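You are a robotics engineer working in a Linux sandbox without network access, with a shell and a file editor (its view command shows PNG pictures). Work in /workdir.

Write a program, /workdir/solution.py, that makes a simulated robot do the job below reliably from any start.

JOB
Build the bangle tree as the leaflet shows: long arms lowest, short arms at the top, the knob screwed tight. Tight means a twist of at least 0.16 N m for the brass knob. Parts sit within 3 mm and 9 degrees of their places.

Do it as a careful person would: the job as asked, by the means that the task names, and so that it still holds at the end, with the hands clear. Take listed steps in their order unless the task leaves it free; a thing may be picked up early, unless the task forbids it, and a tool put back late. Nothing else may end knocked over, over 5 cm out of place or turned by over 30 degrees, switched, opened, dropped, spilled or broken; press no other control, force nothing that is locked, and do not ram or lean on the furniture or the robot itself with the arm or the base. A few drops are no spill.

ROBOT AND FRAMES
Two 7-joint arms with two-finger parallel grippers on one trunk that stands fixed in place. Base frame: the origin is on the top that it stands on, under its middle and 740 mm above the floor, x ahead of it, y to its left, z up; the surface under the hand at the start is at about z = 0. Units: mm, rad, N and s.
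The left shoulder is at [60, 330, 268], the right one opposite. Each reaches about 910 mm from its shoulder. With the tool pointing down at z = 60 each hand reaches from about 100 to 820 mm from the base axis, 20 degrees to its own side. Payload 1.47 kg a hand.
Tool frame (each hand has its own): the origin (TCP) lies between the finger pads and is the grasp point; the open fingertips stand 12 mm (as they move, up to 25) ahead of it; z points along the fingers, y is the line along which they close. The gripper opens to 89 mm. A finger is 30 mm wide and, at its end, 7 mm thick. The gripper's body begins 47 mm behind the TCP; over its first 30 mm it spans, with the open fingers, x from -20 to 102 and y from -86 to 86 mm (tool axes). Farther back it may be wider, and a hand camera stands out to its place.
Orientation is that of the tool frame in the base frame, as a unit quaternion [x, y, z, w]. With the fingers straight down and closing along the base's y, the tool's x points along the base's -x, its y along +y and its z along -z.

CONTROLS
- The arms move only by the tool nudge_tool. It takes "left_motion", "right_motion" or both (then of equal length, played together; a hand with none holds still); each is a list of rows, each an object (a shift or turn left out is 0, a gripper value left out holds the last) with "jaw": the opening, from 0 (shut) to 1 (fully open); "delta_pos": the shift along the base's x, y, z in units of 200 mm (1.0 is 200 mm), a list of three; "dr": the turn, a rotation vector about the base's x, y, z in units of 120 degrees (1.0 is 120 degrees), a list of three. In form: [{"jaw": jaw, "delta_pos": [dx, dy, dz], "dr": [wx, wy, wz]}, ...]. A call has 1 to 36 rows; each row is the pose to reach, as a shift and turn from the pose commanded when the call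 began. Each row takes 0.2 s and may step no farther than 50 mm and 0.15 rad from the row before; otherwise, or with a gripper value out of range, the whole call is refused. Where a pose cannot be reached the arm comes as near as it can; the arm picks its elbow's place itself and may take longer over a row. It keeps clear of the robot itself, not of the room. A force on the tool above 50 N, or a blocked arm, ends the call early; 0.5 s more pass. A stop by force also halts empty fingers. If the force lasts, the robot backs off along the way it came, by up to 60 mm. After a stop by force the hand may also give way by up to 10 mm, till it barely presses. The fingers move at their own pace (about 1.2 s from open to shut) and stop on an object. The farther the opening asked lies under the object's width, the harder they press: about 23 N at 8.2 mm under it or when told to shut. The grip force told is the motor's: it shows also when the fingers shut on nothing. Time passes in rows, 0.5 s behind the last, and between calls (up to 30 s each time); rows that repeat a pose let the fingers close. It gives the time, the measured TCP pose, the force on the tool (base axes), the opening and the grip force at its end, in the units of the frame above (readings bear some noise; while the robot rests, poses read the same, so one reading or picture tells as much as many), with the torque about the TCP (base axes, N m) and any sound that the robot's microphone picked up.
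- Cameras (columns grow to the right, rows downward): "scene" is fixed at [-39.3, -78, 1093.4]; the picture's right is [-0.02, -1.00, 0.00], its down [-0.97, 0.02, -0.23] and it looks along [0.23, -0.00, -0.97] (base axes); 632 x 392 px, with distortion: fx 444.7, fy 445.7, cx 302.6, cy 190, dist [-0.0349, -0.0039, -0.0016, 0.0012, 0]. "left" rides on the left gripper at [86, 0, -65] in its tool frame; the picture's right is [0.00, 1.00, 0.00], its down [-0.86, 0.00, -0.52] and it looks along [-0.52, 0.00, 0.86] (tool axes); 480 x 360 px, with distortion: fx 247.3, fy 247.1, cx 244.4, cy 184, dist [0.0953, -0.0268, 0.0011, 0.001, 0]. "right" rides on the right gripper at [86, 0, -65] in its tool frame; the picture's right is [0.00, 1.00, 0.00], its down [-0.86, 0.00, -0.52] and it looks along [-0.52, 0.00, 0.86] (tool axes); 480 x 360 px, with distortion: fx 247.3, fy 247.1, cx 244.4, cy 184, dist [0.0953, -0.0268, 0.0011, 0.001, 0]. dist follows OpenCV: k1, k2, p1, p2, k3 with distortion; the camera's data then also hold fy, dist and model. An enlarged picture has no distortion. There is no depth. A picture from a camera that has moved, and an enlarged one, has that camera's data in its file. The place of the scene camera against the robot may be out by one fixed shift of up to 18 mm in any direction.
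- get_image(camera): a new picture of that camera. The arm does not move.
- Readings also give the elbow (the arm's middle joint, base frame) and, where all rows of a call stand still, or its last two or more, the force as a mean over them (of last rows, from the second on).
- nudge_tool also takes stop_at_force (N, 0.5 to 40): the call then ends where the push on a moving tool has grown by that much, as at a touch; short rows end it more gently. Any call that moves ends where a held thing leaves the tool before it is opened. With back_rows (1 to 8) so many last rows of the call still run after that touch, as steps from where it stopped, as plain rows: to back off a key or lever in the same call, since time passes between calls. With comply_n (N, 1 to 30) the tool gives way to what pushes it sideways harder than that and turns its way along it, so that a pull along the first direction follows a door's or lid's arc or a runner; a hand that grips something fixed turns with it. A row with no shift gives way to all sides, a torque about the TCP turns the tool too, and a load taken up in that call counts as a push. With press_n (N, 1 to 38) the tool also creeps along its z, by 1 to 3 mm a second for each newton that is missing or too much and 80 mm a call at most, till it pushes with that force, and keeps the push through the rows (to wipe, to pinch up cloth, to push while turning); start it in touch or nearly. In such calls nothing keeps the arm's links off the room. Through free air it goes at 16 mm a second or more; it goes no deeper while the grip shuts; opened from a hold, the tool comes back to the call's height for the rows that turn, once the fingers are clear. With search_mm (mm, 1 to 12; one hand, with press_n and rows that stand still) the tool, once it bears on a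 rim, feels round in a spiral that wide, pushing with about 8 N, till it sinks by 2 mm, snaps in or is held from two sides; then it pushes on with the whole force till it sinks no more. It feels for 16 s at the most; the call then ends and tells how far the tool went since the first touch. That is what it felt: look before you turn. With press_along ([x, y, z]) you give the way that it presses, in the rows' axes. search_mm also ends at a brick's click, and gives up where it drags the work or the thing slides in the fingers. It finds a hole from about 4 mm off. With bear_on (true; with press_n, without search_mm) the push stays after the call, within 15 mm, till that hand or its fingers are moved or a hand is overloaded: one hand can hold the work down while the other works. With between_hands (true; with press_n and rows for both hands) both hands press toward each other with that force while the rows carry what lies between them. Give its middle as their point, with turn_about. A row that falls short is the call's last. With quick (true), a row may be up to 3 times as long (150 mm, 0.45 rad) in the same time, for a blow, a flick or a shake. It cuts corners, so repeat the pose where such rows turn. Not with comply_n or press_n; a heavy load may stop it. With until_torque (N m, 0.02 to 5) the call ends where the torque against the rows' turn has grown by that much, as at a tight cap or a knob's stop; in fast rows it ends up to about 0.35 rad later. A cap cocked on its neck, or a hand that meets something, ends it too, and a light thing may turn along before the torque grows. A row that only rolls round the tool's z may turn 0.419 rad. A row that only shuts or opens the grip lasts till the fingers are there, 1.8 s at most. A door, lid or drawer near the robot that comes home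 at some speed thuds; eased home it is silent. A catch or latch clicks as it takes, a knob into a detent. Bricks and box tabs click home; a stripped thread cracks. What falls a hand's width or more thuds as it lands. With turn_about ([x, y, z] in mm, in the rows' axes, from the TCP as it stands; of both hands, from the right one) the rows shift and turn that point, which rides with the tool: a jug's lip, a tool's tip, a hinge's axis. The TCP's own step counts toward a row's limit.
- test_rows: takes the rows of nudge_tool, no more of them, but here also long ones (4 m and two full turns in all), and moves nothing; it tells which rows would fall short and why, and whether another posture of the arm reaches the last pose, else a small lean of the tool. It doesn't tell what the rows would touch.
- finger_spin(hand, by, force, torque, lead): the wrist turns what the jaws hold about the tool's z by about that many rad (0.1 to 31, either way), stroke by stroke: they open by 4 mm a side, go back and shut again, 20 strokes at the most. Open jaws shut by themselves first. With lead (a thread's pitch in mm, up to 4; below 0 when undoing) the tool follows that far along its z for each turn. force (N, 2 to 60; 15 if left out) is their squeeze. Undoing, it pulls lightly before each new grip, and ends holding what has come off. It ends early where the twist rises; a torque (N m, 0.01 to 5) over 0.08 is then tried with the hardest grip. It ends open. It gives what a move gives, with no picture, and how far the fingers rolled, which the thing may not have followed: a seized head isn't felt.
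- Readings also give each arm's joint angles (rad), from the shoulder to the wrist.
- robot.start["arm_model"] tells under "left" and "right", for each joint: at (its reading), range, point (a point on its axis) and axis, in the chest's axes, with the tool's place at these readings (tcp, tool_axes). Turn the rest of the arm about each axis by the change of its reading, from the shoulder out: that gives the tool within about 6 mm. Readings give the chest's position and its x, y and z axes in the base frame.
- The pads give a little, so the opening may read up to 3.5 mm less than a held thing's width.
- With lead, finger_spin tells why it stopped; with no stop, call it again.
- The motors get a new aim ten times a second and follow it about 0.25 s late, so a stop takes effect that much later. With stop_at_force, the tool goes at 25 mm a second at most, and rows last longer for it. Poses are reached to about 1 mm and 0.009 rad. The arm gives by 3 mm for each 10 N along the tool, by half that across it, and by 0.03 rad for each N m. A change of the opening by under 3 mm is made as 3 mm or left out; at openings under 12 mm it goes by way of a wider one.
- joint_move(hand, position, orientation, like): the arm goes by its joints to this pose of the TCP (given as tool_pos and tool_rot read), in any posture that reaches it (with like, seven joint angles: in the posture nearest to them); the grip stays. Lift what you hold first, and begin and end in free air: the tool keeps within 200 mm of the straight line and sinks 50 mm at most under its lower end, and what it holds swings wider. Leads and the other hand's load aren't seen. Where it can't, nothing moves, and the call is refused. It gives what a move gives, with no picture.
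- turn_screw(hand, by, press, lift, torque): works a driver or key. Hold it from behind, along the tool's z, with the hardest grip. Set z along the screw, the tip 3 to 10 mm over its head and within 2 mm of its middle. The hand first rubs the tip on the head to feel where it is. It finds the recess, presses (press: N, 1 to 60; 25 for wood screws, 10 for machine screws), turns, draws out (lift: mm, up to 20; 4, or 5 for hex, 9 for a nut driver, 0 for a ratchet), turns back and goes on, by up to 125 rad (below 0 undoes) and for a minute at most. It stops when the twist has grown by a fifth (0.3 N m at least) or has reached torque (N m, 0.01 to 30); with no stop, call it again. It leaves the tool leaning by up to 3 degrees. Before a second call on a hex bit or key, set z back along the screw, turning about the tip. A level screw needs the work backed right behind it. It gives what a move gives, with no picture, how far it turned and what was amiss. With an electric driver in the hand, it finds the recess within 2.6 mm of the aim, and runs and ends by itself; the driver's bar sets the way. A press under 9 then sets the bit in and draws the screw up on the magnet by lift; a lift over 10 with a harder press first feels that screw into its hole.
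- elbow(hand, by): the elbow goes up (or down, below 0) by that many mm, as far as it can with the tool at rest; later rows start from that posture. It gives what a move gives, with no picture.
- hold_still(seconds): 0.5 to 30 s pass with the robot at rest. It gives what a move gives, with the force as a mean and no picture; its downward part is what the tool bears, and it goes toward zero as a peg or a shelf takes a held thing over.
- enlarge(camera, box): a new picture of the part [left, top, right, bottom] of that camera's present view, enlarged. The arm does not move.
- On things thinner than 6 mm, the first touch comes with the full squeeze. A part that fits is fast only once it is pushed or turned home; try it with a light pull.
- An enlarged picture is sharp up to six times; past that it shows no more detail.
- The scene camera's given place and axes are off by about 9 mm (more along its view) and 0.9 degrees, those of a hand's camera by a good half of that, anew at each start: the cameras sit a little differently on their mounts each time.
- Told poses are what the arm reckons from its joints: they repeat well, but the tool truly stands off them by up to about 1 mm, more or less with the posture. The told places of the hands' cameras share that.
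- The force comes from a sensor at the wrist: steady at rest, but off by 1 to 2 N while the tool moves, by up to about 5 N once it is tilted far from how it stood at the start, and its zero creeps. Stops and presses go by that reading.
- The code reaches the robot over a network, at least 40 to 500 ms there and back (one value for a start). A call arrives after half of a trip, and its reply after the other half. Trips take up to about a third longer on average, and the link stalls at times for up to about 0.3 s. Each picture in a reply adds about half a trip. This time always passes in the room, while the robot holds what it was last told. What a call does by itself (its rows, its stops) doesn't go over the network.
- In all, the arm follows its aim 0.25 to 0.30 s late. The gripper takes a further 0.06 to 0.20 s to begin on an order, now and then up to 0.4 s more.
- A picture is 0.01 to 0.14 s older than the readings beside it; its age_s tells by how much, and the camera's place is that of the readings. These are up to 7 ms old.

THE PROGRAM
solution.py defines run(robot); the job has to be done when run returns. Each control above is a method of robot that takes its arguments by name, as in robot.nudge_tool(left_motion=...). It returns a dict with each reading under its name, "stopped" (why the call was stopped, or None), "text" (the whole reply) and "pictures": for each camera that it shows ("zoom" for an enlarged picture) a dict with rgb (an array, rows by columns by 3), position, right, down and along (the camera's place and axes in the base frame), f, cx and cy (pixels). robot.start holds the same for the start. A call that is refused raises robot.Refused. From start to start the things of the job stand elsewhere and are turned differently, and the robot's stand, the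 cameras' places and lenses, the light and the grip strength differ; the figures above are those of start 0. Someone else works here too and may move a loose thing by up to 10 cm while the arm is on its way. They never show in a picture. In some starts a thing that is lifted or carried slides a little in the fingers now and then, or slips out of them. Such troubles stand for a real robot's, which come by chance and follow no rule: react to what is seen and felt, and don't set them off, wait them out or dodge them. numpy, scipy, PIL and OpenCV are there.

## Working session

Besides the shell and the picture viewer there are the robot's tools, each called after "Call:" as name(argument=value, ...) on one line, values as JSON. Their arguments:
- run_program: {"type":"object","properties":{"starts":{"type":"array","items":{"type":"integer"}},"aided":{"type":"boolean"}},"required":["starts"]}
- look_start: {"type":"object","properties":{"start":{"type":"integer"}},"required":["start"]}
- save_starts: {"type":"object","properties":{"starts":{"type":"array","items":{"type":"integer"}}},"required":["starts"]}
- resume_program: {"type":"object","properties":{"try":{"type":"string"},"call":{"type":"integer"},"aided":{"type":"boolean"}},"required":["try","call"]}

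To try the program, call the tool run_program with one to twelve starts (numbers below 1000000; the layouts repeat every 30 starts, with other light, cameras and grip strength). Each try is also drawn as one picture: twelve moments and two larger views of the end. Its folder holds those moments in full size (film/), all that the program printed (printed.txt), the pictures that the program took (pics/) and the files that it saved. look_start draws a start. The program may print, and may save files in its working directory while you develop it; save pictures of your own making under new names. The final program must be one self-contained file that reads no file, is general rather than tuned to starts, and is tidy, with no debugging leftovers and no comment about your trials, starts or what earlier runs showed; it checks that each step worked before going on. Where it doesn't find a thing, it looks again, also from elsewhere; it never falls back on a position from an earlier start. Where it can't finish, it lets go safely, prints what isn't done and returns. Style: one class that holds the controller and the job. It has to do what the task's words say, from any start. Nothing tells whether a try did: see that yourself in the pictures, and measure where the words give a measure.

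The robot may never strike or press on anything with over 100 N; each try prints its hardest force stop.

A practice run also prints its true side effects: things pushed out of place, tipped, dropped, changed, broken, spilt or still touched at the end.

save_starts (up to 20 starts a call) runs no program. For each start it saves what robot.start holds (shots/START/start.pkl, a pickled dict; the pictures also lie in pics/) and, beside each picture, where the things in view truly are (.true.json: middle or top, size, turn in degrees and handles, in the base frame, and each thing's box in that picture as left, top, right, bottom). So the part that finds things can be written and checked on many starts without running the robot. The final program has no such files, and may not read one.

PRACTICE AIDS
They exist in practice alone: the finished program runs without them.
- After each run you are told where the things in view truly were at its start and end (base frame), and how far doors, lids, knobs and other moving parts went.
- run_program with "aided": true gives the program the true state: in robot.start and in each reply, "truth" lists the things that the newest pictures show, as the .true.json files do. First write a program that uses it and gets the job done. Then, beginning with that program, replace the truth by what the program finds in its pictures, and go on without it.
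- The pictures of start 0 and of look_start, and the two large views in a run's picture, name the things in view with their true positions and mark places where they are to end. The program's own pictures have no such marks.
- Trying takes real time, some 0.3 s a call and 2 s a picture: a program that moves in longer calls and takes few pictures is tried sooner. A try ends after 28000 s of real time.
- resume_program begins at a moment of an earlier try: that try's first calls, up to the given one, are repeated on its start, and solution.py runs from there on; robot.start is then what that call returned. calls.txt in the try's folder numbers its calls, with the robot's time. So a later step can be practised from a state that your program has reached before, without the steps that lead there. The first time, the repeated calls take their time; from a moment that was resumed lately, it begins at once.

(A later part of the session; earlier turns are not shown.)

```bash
            if carry(self.tool() @ part.grip, (-length / 2, 0, 0))[2] < part.seat[2, 3] + bottom + 2:
                return
            self.rise(aim[2, 3] + hover - self.aim()[2, 3])
        raise RuntimeError(f"the {part.kind} doesn't go into its place")

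    def screw_down(self):
        """Spins the knob down its thread. True once it is tight."""
        for _ in range(6):
            self.call("finger_spin", hand=self.hand, by=31, force=20, torque=KNOB_TORQUE, lead=1.0)
            self.aims[self.hand] = self.tool()
            if self.reply["stopped"]:
                break
        return "torque asked" in (self.reply["stopped"] or "")

    # -------------------------------------------------------------- the job

    def add(self, kind, seat):
        """Does one step of the leaflet, or first moves its part to where that can be done."""
        parts = [part for part in self.loose if part.kind == kind]
        seats = [seat @ pose(yaw=yaw) for yaw in range(0, 360, 90 if "hub" in kind else 15)]
        if KINDS[kind].length:
            seats = [self.hub().seat @ slot for slot in slots(kind)]
            seats = [seat for seat in seats if all(gap(seat, part.seat)[0] > 20 for part in self.built)]
        goals = [self.foot.frame @ seat for seat in seats]
        plans = [plan for part in parts for plan in self.plans(part, goals, True)]
        plan = self.choose(plans, 7)
        if parts and not plan:
            giving = self.rate(parts[0], goals, grasps(kind, True)[0], RELEASE_ROOM, self.obstacles()).min(0)
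            plan = self.choose(plans + [plan for part in parts for plan in self.detours(part, giving)])
        if not plan:
            raise RuntimeError(f"no way was found to bring a {kind} to its place")
        if not self.take(plan):
            return
        if not plan.for_tree:
            return self.set_down(plan.goal)
        plan.part.seat = inv(self.foot.frame) @ plan.goal
        self.insert()
        tight = kind != "knob" or self.holding() and self.screw_down()
        self.release()
        self.built.append(plan.part)
        if not any(self.inspect_tree(slant) for slant in (39, 15, 28)):
            self.built.pop()
            raise RuntimeError(f"the {kind} isn't in its place")
        self.tight = tight

    def recover(self):
        """After a setback gets the hand free and empty, and looks at what has changed."""
        place = self.tool()[:3, 3]
        if self.load and not self.holding():
            self.load = None
        self.rise(270 - place[2])
        if not self.load:
            self.set_jaws(14)
        if self.foot:
            self.find_foot()
            self.find_parts(place)
        if self.load:
            self.put_back()

    def advance(self):
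        if not self.foot:
            self.survey()
            if self.missing():
                self.find_parts(self.foot.frame[:3, 3])
        elif not self.site_ready:
            self.prepare_site()
        else:
            self.add(*TREE[len(self.built)])

    def build(self):
        troubled, tries = False, [0] * len(TREE)
        while len(self.built) < len(TREE) and tries[len(self.built)] < 12:
            tries[len(self.built)] += 1
            try:
                if troubled:
                    self.recover()
                troubled = False
                self.advance()
            except RuntimeError as setback:
                print("Setback:", setback)
                troubled = True
        self.finish()

    def finish(self):
        """Lets go of what is held, clears the hands and tells what isn't done."""
        try:
            if self.load and self.holding():
                self.set_down(self.load.frame)
            self.park()
        except RuntimeError as setback:
            print("Setback:", setback)
        if len(self.built) < len(TREE):
            print("Not done; not on the tree:", ", ".join(kind for kind, _ in TREE[len(self.built):]))
        else:
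            print("The tree is built and its knob is tight." if self.tight else "Not done: the knob isn't tight.")


def run(robot):
    TreeBuilder(robot).build()
E
python3 - <<'E'
import sys; sys.path.insert(0,'/workdir/dev')
from ed import *
sub('g_job','self.site_ready = stamp(ROBOT), None, stamp([]), False','self.site_ready = stamp(ROBOT), None, stamp([]), False\n        self.tight = False')
sub('c_fit','def search(view, model, frames, reach, axes=((1, 0, 0), (0, 1, 0)), blockers=()):\n    """The best of these poses, each also shifted by up to `reach` along two axes, and its score."""','def search(view, model, frames, reach, blockers=()):\n    """The best of these poses, each also shifted along the table by up to `reach`, and its score."""')
sub('c_fit','np.array(list(product(ticks, ticks))) @ np.array(axes, float)','np.array(list(product(ticks, ticks, [0.0])))')
sub('c_fit','def fit(views, model, frame, spread, prior=None, blockers=(), width=1.5):','def fit(views, model, frame, spread, blockers=(), width=1.5):')
sub('c_fit','''    prior = frame if prior is None else prior
''','''    prior = frame
''')
sub('c_fit','about the prior pose.','about the given pose.')
sub('e_paths','(twist, 60, 181)','(twist, 40, 181)')
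W='/workdir/dev/wrap.py'
sub(W,'def fit(views, model, frame, spread, prior=None, blockers=(), width=1.5):\n    r = _fit(views, model, frame, spread, prior, blockers, width)','def fit(views, model, frame, spread, blockers=(), width=1.5):\n    r = _fit(views, model, frame, spread, blockers, width)')
sub(W,'if KINDS[k].shape is model]','if KINDS[k].shape.points is model.points]')
span(W,'    def in_reach(self, stops):','    def survey(self):','''    def in_reach(self, stops):
        ok = super().in_reach(stops)
        if not ok: log("    not in reach", self.hand[0], len(stops), brief(stops[-1]), " ".join(self.robot.last["text"].split())[:330])
        return ok
    def choose(self, plans, *a):
        p = super().choose(plans, *a)
        if p: log("  plan", p.part.kind, p.hand, "tree" if p.for_tree else "DETOUR", "cost %.1f" % p.cost, "take", brief(p.part.frame @ p.grasp), "give", brief(p.goal @ p.grasp))
        return p
    def choose_site(self):
        s = super().choose_site(); log("  site", brief(s), "from", brief(self.foot.frame)); return s
    def advance(self):
        save_state(self); log("STEP", len(self.built), TREE[len(self.built)][0] if self.site_ready else "-", "t", self.reply["time_s"], "call", self.robot.n); return super().advance()
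''')
sub(W,'try: return getattr(self.r, name)(**k)','try:\n                self.last = getattr(self.r, name)(**k); return self.last')
sub(W,'''def brief(T):''','''_print = print
def print(*a, **k):
    if "file" not in k: log("PRINT", *a)
    _print(*a, **k)
def brief(T):''')
sub(W,'''        print({k[:6]: n for k in KINDS for n in [sum(p.kind == k for p in (self.foot, *self.loose))] if n != KINDS[k].count})
''','''        if self.missing(): print("missing", self.missing())
''')
sub(W,'n=self.shots)','n=self.shots - 2)')
sub(W,'''    S["room"] = d.room.astype(np.float16);''','''    S["room"] = d.room.astype(np.float16); S["reserved"] = d.reserved.astype(np.float16); S["lenses"] = {h: {**l, "rgb": np.zeros(l["rgb"].shape[:2] + (0,))} for h, l in d.lenses.items()};''')
sub(W,'pickle.dump(S, open("states/%d.pkl" % d.robot.n, "wb"))','pickle.dump(S, gzip.open("states/%d.pkl" % d.robot.n, "wb", 1))')
sub(W,'import pickle,','import gzip, pickle,')
sub(W,'pickle.load(open("/workdir/runs/%s/states/%d.pkl" % RESUME, "rb"))','pickle.load(gzip.open("/workdir/runs/%s/states/%d.pkl" % RESUME, "rb"))')
sub(W,'d.room = d.room.astype(np.float32);','d.room = d.room.astype(np.float32); d.reserved = d.reserved.astype(np.float32);')
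span(W,'def JOB(d):',None,'def JOB(d):\n    d.build()\n')
sub(W,'''    print("t", d.reply["time_s"], "built", len(d.built))
''','')
sub(W,'''        log("        off", g,''','''        if 0: log("        off", g,''')
sub(W,'''if l and not l.startswith(("left_", "right_", "chest", "time_s", "left joints", "right joints")))''','''if l and not l.startswith(("left_", "right_", "chest", "time_s", "left joints", "right joints"))).split("; the commanded pose")[0]''')
E
cat > dev/sim.py <<'E'
# offline dry run of the planning on surveyed layouts
exec(open('/workdir/dev/lib.py').read())
def br(T):
    e=Rotation.from_matrix(T[:3,:3]).as_euler('ZYX',degrees=True); return "[%.0f %.0f %.0f|%.0f %.0f]"%(*T[:3,3],*e[:2])
class Dry(TreeBuilder):
    def use(self,h): self.hand=h
    def in_reach(self,s): return True
    def take(self,plan):
        self.out.append('%s%s%s:%.1f'%(plan.hand[0],'' if plan.for_tree else '>',''.join(w[0] for w in plan.part.kind.split()) if ' ' in plan.part.kind else plan.part.kind[:2],plan.cost))
        if VERB: print('  ',self.out[-1],br(plan.part.frame@plan.grasp),br(plan.goal@plan.grasp))
        plan.part.grip=inv(plan.grasp); self.forget(plan.part); self.load=plan.part; self.plan=plan; return True
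    def set_down(self,place): self.load.frame=place; self.loose.append(self.load); self.load=None
    def insert(self): pass
    def holding(self): return True
    def screw_down(self): return True
    def release(self): self.load=None
    def inspect_tree(self,s): return True
    def follow(self,*a): pass
    def lower(self,*a): pass
    def aim(self): return np.eye(4)
    def tool(self): return self.plan.goal@self.plan.grasp
    def measure_foot(self): self.out.append('FOOT'+br(self.foot.frame))
    def recover(self): raise SystemError
    def finish(self): pass
VERB='-v' in sys.argv
ims=[]
for a in sys.argv[1:]:
    if a=='-v': continue
    n,s=map(int,a.split(':')); o=offline(n,s); b=Dry.__new__(Dry); vars(b).update(vars(o)); b.out=[]; t=time.process_time()
    m0=showmap(b.room,b.table,[b.foot,*b.loose])
    try:
        b.prepare_site(); m1=showmap(b.room,b.table,[b.foot,*b.loose]); ims+=[m0,m1]; b.build()
    except (SystemError,RuntimeError) as e: print('FAIL',e)
    print(s,len(b.built),'cpu %.0f'%(time.process_time()-t),' '.join(b.out))
if ims: tile([cv2.resize(i,None,fx=.6,fy=.6,interpolation=cv2.INTER_AREA) for i in ims],4 if len(ims)>2 else 2,'/workdir/pics/a.png')
E
python3 dev/sim.py 21:0 20:2 22:3 22:9 22:13 22:16 22:4
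```

```text
    t147.3 r nudge 13 [361.4 -139.8 222.7|-5.5 1.3 179.5] F [-2.  -1.1 -1. ] o 28.4 j3 0.8 j7 0.3 e 537 stoppeTraceback (most recent call last):
  File "/workdir/dev/sim.py", line 32, in <module>
    b.prepare_site(); m1=showmap(b.room,b.table,[b.foot,*b.loose]); ims+=[m0,m1]; b.build()
    ~~~~~~~~~~~~~~^^
  File "/workdir/dev/src/g_job.py", line 597, in prepare_site
    way = stamp([np.r_[carry(site, drum(76, 0, 50)), carry(self.foot.frame, drum(76, 0, 50))]] * moving)
                ~~~~~~~~~~~~~~~~~~~~~~~~~~~~~~~~~~~~~~~~~~~~~~~~~~~~~~~~~~~~~~~~~~~~~~~~~~~~~~~^~~~~~~~
TypeError: can't multiply sequence by non-int of type 'numpy.bool'
```

```bash
cd /workdir && ls dev dev/src runs | head -100 && wc -l dev/src/*.py && cat dev/src/g_job.py
```

```text
dev:
ba.py
base.py
ed.py
g_job_v1.py
job_probe.py
l.sh
lay.py
lib.py
mk.sh
mont.py
old_kinematics.py
p1.py
probe_head.py
rect.py
sim.py
src
t1.py
t10.py
t2.py
t3.py
t4.py
t5.py
t6.py
t7.py
t8.py
t9.py
tile.py
truth.py
v.py
wrap.py

dev/src:
a_geometry.py
b_shapes.py
c_fit.py
d_find.py
e_paths.py
f_room.py
g_job.py

runs:
002_start1
004_start0
005_start0
006_start0
007_start0
008_start0
009_start0
010_start0
010_start12
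010_start19
010_start4
010_start7
010_start9
011_start0
012_start0
013_start0
014_start0
015_start0
016_start0
017_start0
018_start0
019_start0
020_start0
020_start2
021_start0
022_start13
022_start16
022_start3
022_start4
022_start8
022_start9
   59 dev/src/a_geometry.py
  101 dev/src/b_shapes.py
  141 dev/src/c_fit.py
  184 dev/src/d_find.py
   75 dev/src/e_paths.py
  139 dev/src/f_room.py
  743 dev/src/g_job.py
 1442 total
# ------------------------------------------------------------------ the job

POST_TOP, SLOT_RADIUS, SLOT_DEPTH, THREAD_DEPTH = 196.0, 11.4, 18.0, 7.0
FULL_OPENING, GRASP_ROOM, RELEASE_ROOM = 89.0, 14.0, 9.0
KNOB_TORQUE = 0.23
# Where the hands survey the table from: radius, bearing, height and twist about the arm's base, and lean.
STATIONS = {"left": [(400, 10, 380, -60, -25), (420, -25, 380, 40, -25),
                     *[(440, -50, 330, twist, 0) for twist in (110, 0, -110)], (380, -66, 380, -20, -25)],
            "right": [(340, -90, 360, 90, -10), (380, -75, 380, 0, -25), (400, -40, 380, 70, -25), (400, 0, 380, -60, -25),
                      *[(380, 35, 330, twist, 0) for twist in (-110, 0, 110)], (340, 60, 380, 10, -25)]}
ROBOT = [drum(22, 0, 1100), drum(58, 0, 16), *[carry(pose((*base, 0)), drum(64, 0, 330)) for base in BASES.values()]]
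# Costs for choosing among moves: by the margin kept from obstacles, and for a stop on the table on the way.
CROWDING = dict(zip((0, *MARGINS), (100, 6, 2.5, 0.8, 0)))
DETOUR = 3.0


def slots(kind):
    """The four poses of an arm in the axes of its hub."""
    return [pose(yaw=yaw) @ pose((SLOT_RADIUS + KINDS[kind].length / 2, 0, 22 - SLOT_DEPTH)) for yaw in range(0, 360, 90)]


def tier(hub, arm, height, turn):
    seat = pose((0, 0, height), turn)
    return [(hub, seat), *[(arm, seat @ slot) for slot in slots(arm)]]


# The steps of the leaflet: each part with its pose in the foot's axes.
TREE = [("dish", pose(16 * UP)), *tier("pale hub", "long arm", 56, 0),
        ("spool", pose(78 * UP)), *tier("dark hub", "medium arm", 110, 45),
        ("spool", pose(132 * UP)), *tier("pale hub", "short arm", 164, 0), ("knob", pose(186 * UP))]


def pieces(kind, frame):
    return [carry(frame, piece) for piece in KINDS[kind].shape.pieces]


@lru_cache(None)
def grasps(kind, for_tree):
    """Poses of the tool on a part, in the part's axes, and for each a cost for being less than ideal.

    An arm is taken close to its head for the slot, since a longer lever would turn it between the fingers.
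    """
    about = KINDS[kind]
    places, yaws, leans = [(0, 0)], range(0, 360, 15), (0, 15, 24, 32, 40, -20)
    if about.length:
        yaws, leans = (0, 180), (0, 12, 24, -15, -30)
        places = [(place, abs(place) / 30) for place in np.linspace(-1, 1, 5) * (about.length / 2 - 22)]
        if for_tree:
            places = [(36 + more - about.length / 2, more / 10) for more in (0, 6, 12)]
    elif kind == "foot":
        yaws = range(0, 360, 90)
    elif kind == "knob" and for_tree:
        leans = (0,)
    poses, costs = [], []
    for (place, cost), yaw, lean in product(places, yaws, leans):
        tip = tool_pose((place, 0, about.floor + 15.5 * abs(np.sin(np.radians(lean)))), yaw, lean)
        poses.append(tip @ pose(-tip_lead(about.width) * UP))
        costs.append([cost + abs(lean) / 30])
    return poses, np.array(costs)


class TreeBuilder:
    """Drives the robot through the leaflet. A step that goes wrong raises RuntimeError and is tried again."""

    def __init__(self, robot):
        self.robot, self.reply = robot, robot.start
        self.lenses = {hand: robot.start["pictures"][hand] for hand in BASES}
        self.mounts = {hand: np.eye(4) for hand in BASES}
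        self.offsets = {hand: np.eye(4) for hand in BASES}
        self.hand, self.aims, self.barred = "right", {}, []
        self.foot, self.load, self.loose, self.built = None, None, [], []
        self.room, self.table, self.reserved, self.site_ready = stamp(ROBOT), None, stamp([]), False
        self.tight = False

    # -------------------------------------------------------------- moving

    def call(self, control, **arguments):
        try:
            self.reply = getattr(self.robot, control)(**arguments)
        except self.robot.Refused as refusal:
            raise RuntimeError(f"{control} was refused: {refusal}") from refusal

    def tool(self):
        """The working tool's pose, in agreement with the told pose of its camera."""
        result = pose(self.reply[self.hand + "_tool_pos"])
        result[:3, :3] = Rotation.from_quat(self.reply[self.hand + "_tool_rot"]).as_matrix()
        return result @ self.offsets[self.hand]

    def aim(self):
        return self.aims.get(self.hand, self.tool())

    def force(self):
        return np.array(self.reply[self.hand + "_contact_force"])

    def opening(self):
        return self.reply[self.hand + "_opening"]

    def set_jaws(self, opening):
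        self.call("nudge_tool", **{self.hand + "_motion": [{"jaw": min(opening / FULL_OPENING, 1.0)}]})

    def play(self, poses, **options):
        """Takes the tool through the poses, one a row. True if nothing stopped it.

        Rows count from the commanded pose, which the joints follow only roughly. So it is kept track of as
        a running mean of the poses reached.
        """
        for first in range(0, len(poses), 36):
            rows = poses[first:first + 36]
            self.call("nudge_tool", **{self.hand + "_motion": as_rows(self.aim(), rows)}, **options)
            self.aims[self.hand] = between(rows[-1], self.tool(), 1.0 if self.reply["stopped"] else 0.5)
            if self.reply["stopped"]:
                return False
        return True

    def follow(self, *legs):
        """Takes the tool along paths through free air, slowing down between them."""
        poses = [self.aim()]
        for leg in legs:
            poses += paced([poses[-1], *leg], 40)
        if not self.play(poses[1:]):
            raise RuntimeError(f"the {self.hand} hand was stopped: {self.reply['stopped']}")
        if gap(self.tool(), poses[-1])[0] > 12:
            self.barred.append((self.hand, poses[-1]))
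            raise RuntimeError(f"the {self.hand} hand fell short")

    def rise(self, distance):
        if distance > 1:
            self.follow([shifted(self.aim(), distance * UP)])

    def lower(self, goal, force, stride):
        """Goes straight to the goal, feeling for a touch. True if there was none."""
        start = self.aim()
        count = int(gap(start, goal)[0] / stride) + 1
        return self.play([between(start, goal, (i + 1) / count) for i in range(count)], stop_at_force=force)

    def moving_points(self):
        """The surface of the hand and of its load, in the tool's axes."""
        points = tool_skin(round(self.opening()))
        return np.r_[points, carry(self.load.grip, part_skin(self.load.kind))] if self.load else points

    def travel(self, goal):
        """Goes to the goal over everything; near the camera's pole the hand turns only ahead of it."""
        start, points, heights = self.aim(), self.moving_points(), self.obstacles()[-1]
        for detours in product((0, 130), repeat=2):
            stops = [start, shifted(start, (detours[0], 0, 0)), shifted(goal, (detours[1], 0, 0)), goal]
            legs = [swing(BASES[self.hand], a, b) for a, b in zip(stops, stops[1:]) if a is stops[1] or gap(a, b)[0] > 1]
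            path = arch([start, *sum(legs, [])], points, heights)
            if max(tool[2, 3] for tool in path) < 600:
                return self.follow(path[:1], path[1:], [goal])
        self.barred.append((self.hand, goal))
        raise RuntimeError("there is no way past the camera's pole")

    def in_reach(self, stops):
        """Whether the working arm can go through these poses."""
        path = [self.tool()]
        for stop in stops:
            path += swing(BASES[self.hand], path[-1], stop)[::-12][::-1]
        rows = as_rows(self.tool(), path[1:37])
        return "fall short" not in self.robot.test_rows(**{self.hand + "_motion": rows})["text"]

    def station(self, radius, bearing, height, twist, lean=0.0):
        return tool_pose(carry(pose((*BASES[self.hand], height), bearing), (radius, 0, 0)), bearing + twist, lean)

    def park(self):
        """Takes the working arm to its own side, elbow up."""
        goal = self.station(330, -95 if self.hand == "right" else 95, 400, 0)
        if gap(self.tool(), goal)[0] < 10:
            return
        if self.tool()[2, 3] < 390:
            self.play(paced([self.aim(), shifted(self.aim(), (400 - self.tool()[2, 3]) * UP)], 40))
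        self.call("joint_move", hand=self.hand, position=goal[:3, 3].tolist(),
                  orientation=Rotation.from_matrix(goal[:3, :3]).as_quat().tolist(), like=[-1.66, -0.05, 0, 1.8, 0, 1.4, 0])
        self.aims[self.hand] = goal @ self.offsets[self.hand]

    def use(self, hand):
        if hand != self.hand:
            self.park()
            self.hand = hand

    # -------------------------------------------------------------- what is where

    def placed(self, part):
        """The pose of a part in its seat on the tree."""
        return self.foot.frame @ part.seat

    def hub(self):
        return [part for part in self.built if "hub" in part.kind][-1]

    def forget(self, part):
        self.loose = [other for other in self.loose if other is not part]

    def missing(self):
        known = [part.kind for part in (self.foot, self.load, *self.loose, *self.built) if part]
        return [kind for kind in KINDS if known.count(kind) < KINDS[kind].count]

    def heights(self, without=None):
        standing = [pieces(part.kind, part.frame) for part in (self.foot, *self.loose) if part and part is not without]
        standing += [pieces(part.kind, self.placed(part)) for part in self.built]
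        return np.maximum(self.room, stamp(sum(standing, [])))

    def obstacles(self, without=None):
        return grown(self.heights(without))

    def tree_blockers(self, without=None):
        """The bodies of the tree, which hide what is behind them."""
        parts = [(part.kind, self.placed(part)) for part in self.built if part is not without]
        return [(KINDS[kind].shape.bodies, frame) for kind, frame in [("foot", self.foot.frame), *parts]]

    def foot_model(self):
        """The edges of the foot and its post, hidden in places by the parts on it."""
        model = Record(**vars(KINDS["foot"].shape))
        model.bodies = model.bodies + [faces(piece) for part in self.built for piece in pieces(part.kind, part.seat)]
        return model

    # -------------------------------------------------------------- looking

    def look(self, corners=None):
        """A picture from the working hand, enlarged round these points if any are given."""
        self.call("hold_still", seconds=0.5)
        lens = self.lenses[self.hand]
        size = np.array(lens["rgb"].shape[1::-1], float)
        middle, half = size / 2, size / 2
        if corners is not None:
            camera = Record(frame=self.tool() @ CAMERA @ self.mounts[self.hand], f=lens["f"], centre=(lens["cx"], lens["cy"]))
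            pixels = project(camera, corners)[0].clip(0, size)
            half = half * np.clip(max((np.ptp(pixels, axis=0) + 30) / size), 1 / 6, 1)
            middle = np.clip((pixels.min(0) + pixels.max(0)) / 2, half, size - half)
        picture = self.robot.enlarge(camera=self.hand, box=np.r_[middle - half, middle + half].tolist())["pictures"]["zoom"]
        told = pose(picture["position"])
        told[:3, :3] = Rotation.from_matrix(np.c_[picture["right"], picture["down"], picture["along"]]).as_matrix()
        drift = inv(self.tool()) @ told @ inv(CAMERA)
        self.aims[self.hand], self.offsets[self.hand] = self.aim() @ drift, self.offsets[self.hand] @ drift
        fingers = [faces(body) for body in finger_bodies(self.opening())]
        return Record(rgb=picture["rgb"], f=picture["f"], centre=np.array([picture["cx"], picture["cy"]]), hand=self.hand,
                      frame=told @ self.mounts[self.hand], fields={}, blockers=[(fingers, self.tool())])

    def look_down_on(self, place, distance, slant=0.0, across=None):
        """Points the camera at a place, at about that slant and best across the given direction."""
        maps, points, options = self.obstacles(), self.moving_points(), []
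        for yaw, lean in product(range(0, 360, 20), (-31, -18, -5, 8)):
            tool = tool_pose((0, 0, 0), yaw, lean)
            tool = shifted(tool, place - carry(tool @ CAMERA, distance * UP))
            cost = self.effort(self.hand, tool) + abs(lean + 31 - slant) / 12 + gap(self.tool(), tool)[1] / 3
            cost += 0 if across is None else 4 * (tool[:3, 1] @ np.cross(across, UP)) ** 4
            options.append((cost + CROWDING[clearance(maps, carry(tool, points))], tool))
        for cost, tool in sorted(options, key=lambda option: option[0])[:8]:
            if cost < 100 and self.in_reach([tool]):
                self.travel(tool)
                return True
        return False

    def station_views(self, more_twist=0):
        for hand in sorted(BASES, key=lambda hand: hand != self.hand):
            self.use(hand)
            self.set_jaws(14)
            for radius, bearing, height, twist, lean in STATIONS[hand]:
                self.travel(self.station(radius, bearing, height, twist - more_twist * np.sign(twist or 1), lean))
                yield self.look()

    def views_around(self, place):
        """Pictures from ever farther above a place, then, with an empty hand, from all over the table."""
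        for distance in (340, 460):
            if self.look_down_on(place * (1, 1, 0), distance):
                view = self.look()
                view.blockers += [(KINDS[self.load.kind].shape.bodies, self.tool() @ self.load.grip)] if self.load else []
                yield view
        if not self.load:
            yield from self.station_views(60)
            yield from self.station_views()

    def survey(self):
        """Finds the parts and the obstacles, and how the cameras sit on the hands."""
        self.use("left")
        views = list(self.station_views())
        parts = merge([seen for view in views for seen in spot(view, KINDS)])
        if not any(part.kind == "foot" for part in parts):
            views += self.station_views(60)
            parts = merge([seen for view in views for seen in spot(view, KINDS)])
        if not any(part.kind == "foot" for part in parts):
            raise RuntimeError("the foot is nowhere to be seen")
< truncated lines 363-538 >
...te(part, goals, choices, RELEASE_ROOM, maps)
        return [Record(cost=costs[goal, grasp, hand], part=part, goal=goals[goal], grasp=choices[grasp], hand=hands[hand],
                       for_tree=for_tree) for goal, grasp, hand in np.argwhere(costs < 100)]

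    def spots(self, part):
        """Poses on the bare table, clear of everything and of the tree to come, where the part could be put down."""
        free = self.table & (self.heights(part) == 0) & (self.reserved == 0)
        margins = CELL * cv2.distanceTransform(free.astype(np.uint8), cv2.DIST_L2, 5)
        places = np.array(list(product(range(120, 600, 35), range(-900, 700, 35))), float)
        margins = margins[cells(places)] - norm(KINDS[part.kind].shape.corners[:, :2], axis=1).max()
        radii = np.min([norm(places - base, axis=1) for base in BASES.values()], 0)
        costs = norm(places - part.frame[:2, 3], axis=1) + 1.3 * norm(places - self.foot.frame[:2, 3], axis=1)
        costs += 8 * np.maximum(0, 45 - margins) + 4 * np.maximum(0, np.abs(radii - 380) - 100)
        best = [place for place in np.argsort(costs) if margins[place] > 14][:14]
        step = 45 if KINDS[part.kind].length else 90
        return [pose((*places[place], 0), heading(part.frame[:, 0]) + turn) for place in best for turn in range(0, 360, step)]

    def detours(self, part, giving):
        """Ways to put the part down where it is easier to take, given the costs at the tree by grasp and hand."""
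        spots, (choices, costs) = self.spots(part), grasps(part.kind, True)
        maps = grown(np.maximum(self.heights(part), self.reserved))
        onward = (costs + giving + self.rate(part, spots, choices, GRASP_ROOM, maps)).min((1, 2), keepdims=True)
        return self.plans(part, spots, False, onward + DETOUR)

    def choose(self, plans, limit=100):
        """The best of the plans that the arms can carry out, or None. Poses out of reach are barred."""
        tries = 0
        for plan in sorted(plans, key=lambda plan: plan.cost):
            take, give = plan.part.frame @ plan.grasp, plan.goal @ plan.grasp
            if plan.cost > limit or tries > 15:
                break
            if self.is_barred(plan.hand, take) or self.is_barred(plan.hand, give):
                continue
            self.use(plan.hand)
            over, above = shifted(take, 100 * UP), shifted(give, max(POST_TOP + 20 - plan.goal[2, 3], 40) * UP)
            if self.in_reach([over, take, over, above, give]):
                return plan
            self.barred.append((plan.hand, give if self.in_reach([over, take]) else take))
            tries += 1
        return None

    def choose_site(self):
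        """Where to build: where the foot stands if a hand gets all round it there, else the nearest such place."""
        here = self.foot.frame[:2, 3]
        places = here + np.array(list(product(range(-300, 301, 10), repeat=2)), float)
        margins = CELL * cv2.distanceTransform((self.room == 0).astype(np.uint8), cv2.DIST_L2, 5)[cells(places)]
        radii = np.min([norm(places - base, axis=1) for base in BASES.values()], 0)
        lengths = norm(places - here, axis=1)
        costs = (np.maximum(0, 335 - radii) / 14) ** 2 + (np.maximum(0, radii - 480) / 30) ** 2 + (np.maximum(0, 175 - margins) / 16) ** 2
        costs += lengths / 60 + 6 * (lengths > 0) + 100 * (places[:, 0] < 200)
        for share in np.linspace(0.3, 1, 8):
            stops = here + share * (places - here)
            costs += 100 * (lengths > 0) * (cv2.erode((self.table & (self.room == 0)).astype(np.uint8), disc(40))[cells(stops)] == 0)
        for part in self.loose:
            along = np.clip((places - here) @ (part.frame[:2, 3] - here) / np.maximum(lengths, 1) ** 2, 0, 1)
            size = norm(KINDS[part.kind].shape.corners[:, :2], axis=1).max()
            costs += 1.5 * (norm(here + along[:, None] * (places - here) - part.frame[:2, 3], axis=1) < 90 + size)
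        return shifted(self.foot.frame, (*(places[costs.argmin()] - here), 0))

    def in_the_way(self, part, way):
        """Whether the part lies on the foot's way, or would be hard to take beside the finished tree."""
        if clearance(way, carry(part.frame, part_skin(part.kind))) < 8:
            return True
        choices, costs = grasps(part.kind, True)
        now, later = (self.rate(part, [part.frame], choices, GRASP_ROOM, grown(np.maximum(self.heights(part), more)))
                      for more in (0, self.reserved))
        return part.kind != "dish" and (costs + later).min() > min((costs + now).min(), 100) + 2.5

    # -------------------------------------------------------------- handling

    def holding(self):
        return abs(self.opening() - KINDS[self.load.kind].width) < 3.5

    def take(self, plan):
        """Grips the part. False if it lies otherwise than planned for."""
        part, width = plan.part, KINDS[plan.part.kind].width
        self.set_jaws(width + GRASP_ROOM)
        self.travel(shifted(part.frame @ plan.grasp, 55 * UP))
        if not self.measure(part):
            return False
        goal = levelled(part.frame) @ plan.grasp
        self.follow([shifted(goal, 35 * UP)])
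        if not self.lower(goal, 6, 5):
            self.barred.append((self.hand, goal))
            raise RuntimeError(f"the fingers met something at the {part.kind}")
        self.set_jaws(0)
        if abs(self.opening() - width) > 3.5:
            self.set_jaws(width + GRASP_ROOM)
            raise RuntimeError(f"the fingers missed the {part.kind}")
        error = to_vector(inv(self.tool()) @ part.frame @ plan.grasp)
        part.grip = from_vector(error * (1, 0, 1, 0, 1, 0)) @ inv(plan.grasp)
        self.forget(part)
        self.load = part
        return True

    def release(self):
        self.set_jaws(KINDS[self.load.kind].width + RELEASE_ROOM)
        self.load = None
        self.rise(30)

    def set_down(self, place):
        part = self.load
        goal = levelled(place) @ inv(part.grip)
        self.travel(shifted(goal, 20 * UP))
        self.lower(shifted(goal, -2 * UP), 4, 2)
        if self.tool()[2, 3] > goal[2, 3] + 14:
            self.barred.append((self.hand, goal))
            raise RuntimeError(f"the {part.kind} met something on the table")
        part.frame = levelled(self.tool() @ part.grip)
        self.loose.append(part)
        self.release()

    def put_back(self):
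        """Puts the held part down where it came from, or else at a free spot."""
        part, maps, grasp = self.load, self.obstacles(), inv(self.load.grip)
        places = [levelled(part.frame), *self.spots(part)]
        costs = self.rate(part, places, [grasp], RELEASE_ROOM, maps)[:, 0, list(BASES).index(self.hand)]
        costs[0] += -8 if clearance(maps, carry(places[0], part_skin(part.kind))) else 100
        for index in np.argsort(costs)[:10]:
            if costs[index] < 90 and self.in_reach([shifted(places[index] @ grasp, 100 * UP), places[index] @ grasp]):
                return self.set_down(places[index])
        raise RuntimeError(f"there is no place to put the {part.kind} down")

    def move_foot(self, site):
        """Carries the foot by its post, just clear of the table."""
        plan = self.choose(self.plans(self.foot, [site @ pose(yaw=turn) for turn in (0, -20, 20)], False, np.c_[0, 1, 1].T[:, None]))
        if not plan:
            raise RuntimeError("no way was found to move the foot")
        if self.take(plan):
            try:
                self.follow([shifted(self.aim(), 10 * UP)], [shifted(plan.goal @ inv(self.foot.grip), 10 * UP)])
            finally:
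                self.lower(shifted(self.aim(), -13 * UP), 6, 1)
                self.foot.frame = levelled(self.tool() @ self.foot.grip)
                self.release()
            self.measure_foot()

    def prepare_site(self):
        """Clears the place where the tree is to stand and, if the foot has to be moved there, its way."""
        site = self.choose_site() if len(self.built) < 3 else self.foot.frame
        moving = gap(site, self.foot.frame)[0] > 5
        way = stamp([np.r_[carry(site, drum(76, 0, 50)), carry(self.foot.frame, drum(76, 0, 50))]] * moving)
        tree = [piece for kind, seat in [("foot", np.eye(4)), *TREE] for piece in pieces(kind, site @ seat)]
        self.reserved = np.maximum(way, stamp(tree + [carry(site, drum(118, 0, 90))] * moving))
        giving = [strain(hand, tool_pose((*site[:2, 3], 150), heading(site[:2, 3] - base))) for hand, base in BASES.items()]
        for _ in self.loose[:]:
            parts = [part for part in self.loose if self.in_the_way(part, grown(way))]
            plan = next(filter(None, (self.choose(self.detours(part, giving)) for part in parts)), None)
            if not plan:
                break
            if self.take(plan):
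                self.set_down(plan.goal)
        if moving:
            if any(clearance(grown(way), carry(part.frame, part_skin(part.kind))) < 4 for part in self.loose):
                raise RuntimeError("the foot's way can't be cleared")
            self.move_foot(site)
        self.site_ready = gap(site, self.foot.frame)[0] < 10

    def press_down(self, height, stride):
        """Goes down to that height, and after each touch gives way to what pushes sideways. True if it got there."""
        rest = self.force()
        for _ in range(3):
            if self.lower(shifted(self.aim(), (height - self.aim()[2, 3]) * UP), 3, stride):
                return True
            if not self.holding():
                break
            push = (self.force() - rest) * (1, 1, 0)
            self.play([shifted(self.aim(), 0.6 * push / max(norm(push), 1) + UP)])
            stride = min(stride, 2)
        return False

    def insert(self):
        """Lowers the held part over the post or into its slot; where it sticks, tries again a little to the side."""
        part, length = self.load, KINDS[self.load.kind].length
        depth = SLOT_DEPTH if length else POST_TOP - part.seat[2, 3]
        hover, bottom = depth + (22 if length else 14), THREAD_DEPTH * (part.kind == "knob")
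        self.travel(shifted(self.placed(part) @ inv(part.grip), hover * UP))
        for bias in (0, 0.9, -0.9):
            aim = self.sight(hover)
            aim = shifted(aim, bias * np.cross(aim[:3, 1], UP))
            self.follow([shifted(aim, (hover - 4) * UP)], [shifted(aim, (depth + 5) * UP)])
            self.follow([shifted(aim, (depth + 1.5) * UP)])
            stages = [(depth - 20, 1.2), (3, 5)] if depth > 30 else [(bottom + 3, 1.2)]
            if all(self.press_down(aim[2, 3] + height, stride) for height, stride in stages):
                self.lower(shifted(self.aim(), -4.5 * UP), 4, 1)
            if not self.holding():
                return
            if length:
                self.measure_load()
            if carry(self.tool() @ part.grip, (-length / 2, 0, 0))[2] < part.seat[2, 3] + bottom + 2:
                return
            self.rise(aim[2, 3] + hover - self.aim()[2, 3])
        raise RuntimeError(f"the {part.kind} doesn't go into its place")

    def screw_down(self):
        """Spins the knob down its thread. True once it is tight."""
        for _ in range(6):
            self.call("finger_spin", hand=self.hand, by=31, force=20, torque=KNOB_TORQUE, lead=1.0)
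            self.aims[self.hand] = self.tool()
            if self.reply["stopped"]:
                break
        return "torque asked" in (self.reply["stopped"] or "")

    # -------------------------------------------------------------- the job

    def add(self, kind, seat):
        """Does one step of the leaflet, or first moves its part to where that can be done."""
        parts = [part for part in self.loose if part.kind == kind]
        seats = [seat @ pose(yaw=yaw) for yaw in range(0, 360, 90 if "hub" in kind else 15)]
        if KINDS[kind].length:
            seats = [self.hub().seat @ slot for slot in slots(kind)]
            seats = [seat for seat in seats if all(gap(seat, part.seat)[0] > 20 for part in self.built)]
        goals = [self.foot.frame @ seat for seat in seats]
        plans = [plan for part in parts for plan in self.plans(part, goals, True)]
        plan = self.choose(plans, 7)
        if parts and not plan:
            giving = self.rate(parts[0], goals, grasps(kind, True)[0], RELEASE_ROOM, self.obstacles()).min(0)
            plan = self.choose(plans + [plan for part in parts for plan in self.detours(part, giving)])
        if not plan:
            raise RuntimeError(f"no way was found to bring a {kind} to its place")
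        if not self.take(plan):
            return
        if not plan.for_tree:
            return self.set_down(plan.goal)
        plan.part.seat = inv(self.foot.frame) @ plan.goal
        self.insert()
        tight = kind != "knob" or self.holding() and self.screw_down()
        self.release()
        self.built.append(plan.part)
        if not any(self.inspect_tree(slant) for slant in (39, 15, 28)):
            self.built.pop()
            raise RuntimeError(f"the {kind} isn't in its place")
        self.tight = tight

    def recover(self):
        """After a setback gets the hand free and empty, and looks at what has changed."""
        place = self.tool()[:3, 3]
        if self.load and not self.holding():
            self.load = None
        self.rise(270 - place[2])
        if not self.load:
            self.set_jaws(14)
        if self.foot:
            self.find_foot()
            self.find_parts(place)
        if self.load:
            self.put_back()

    def advance(self):
        if not self.foot:
            self.survey()
            if self.missing():
                self.find_parts(self.foot.frame[:3, 3])
        elif not self.site_ready:
            self.prepare_site()
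        else:
            self.add(*TREE[len(self.built)])

    def build(self):
        troubled, tries = False, [0] * len(TREE)
        while len(self.built) < len(TREE) and tries[len(self.built)] < 12:
            tries[len(self.built)] += 1
            try:
                if troubled:
                    self.recover()
                troubled = False
                self.advance()
            except RuntimeError as setback:
                print("Setback:", setback)
                troubled = True
        self.finish()

    def finish(self):
        """Lets go of what is held, clears the hands and tells what isn't done."""
        try:
            if self.load and self.holding():
                self.set_down(self.load.frame)
            self.park()
        except RuntimeError as setback:
            print("Setback:", setback)
        if len(self.built) < len(TREE):
            print("Not done; not on the tree:", ", ".join(kind for kind, _ in TREE[len(self.built):]))
        else:
            print("The tree is built and its knob is tight." if self.tight else "Not done: the knob isn't tight.")


def run(robot):
    TreeBuilder(robot).build()
```

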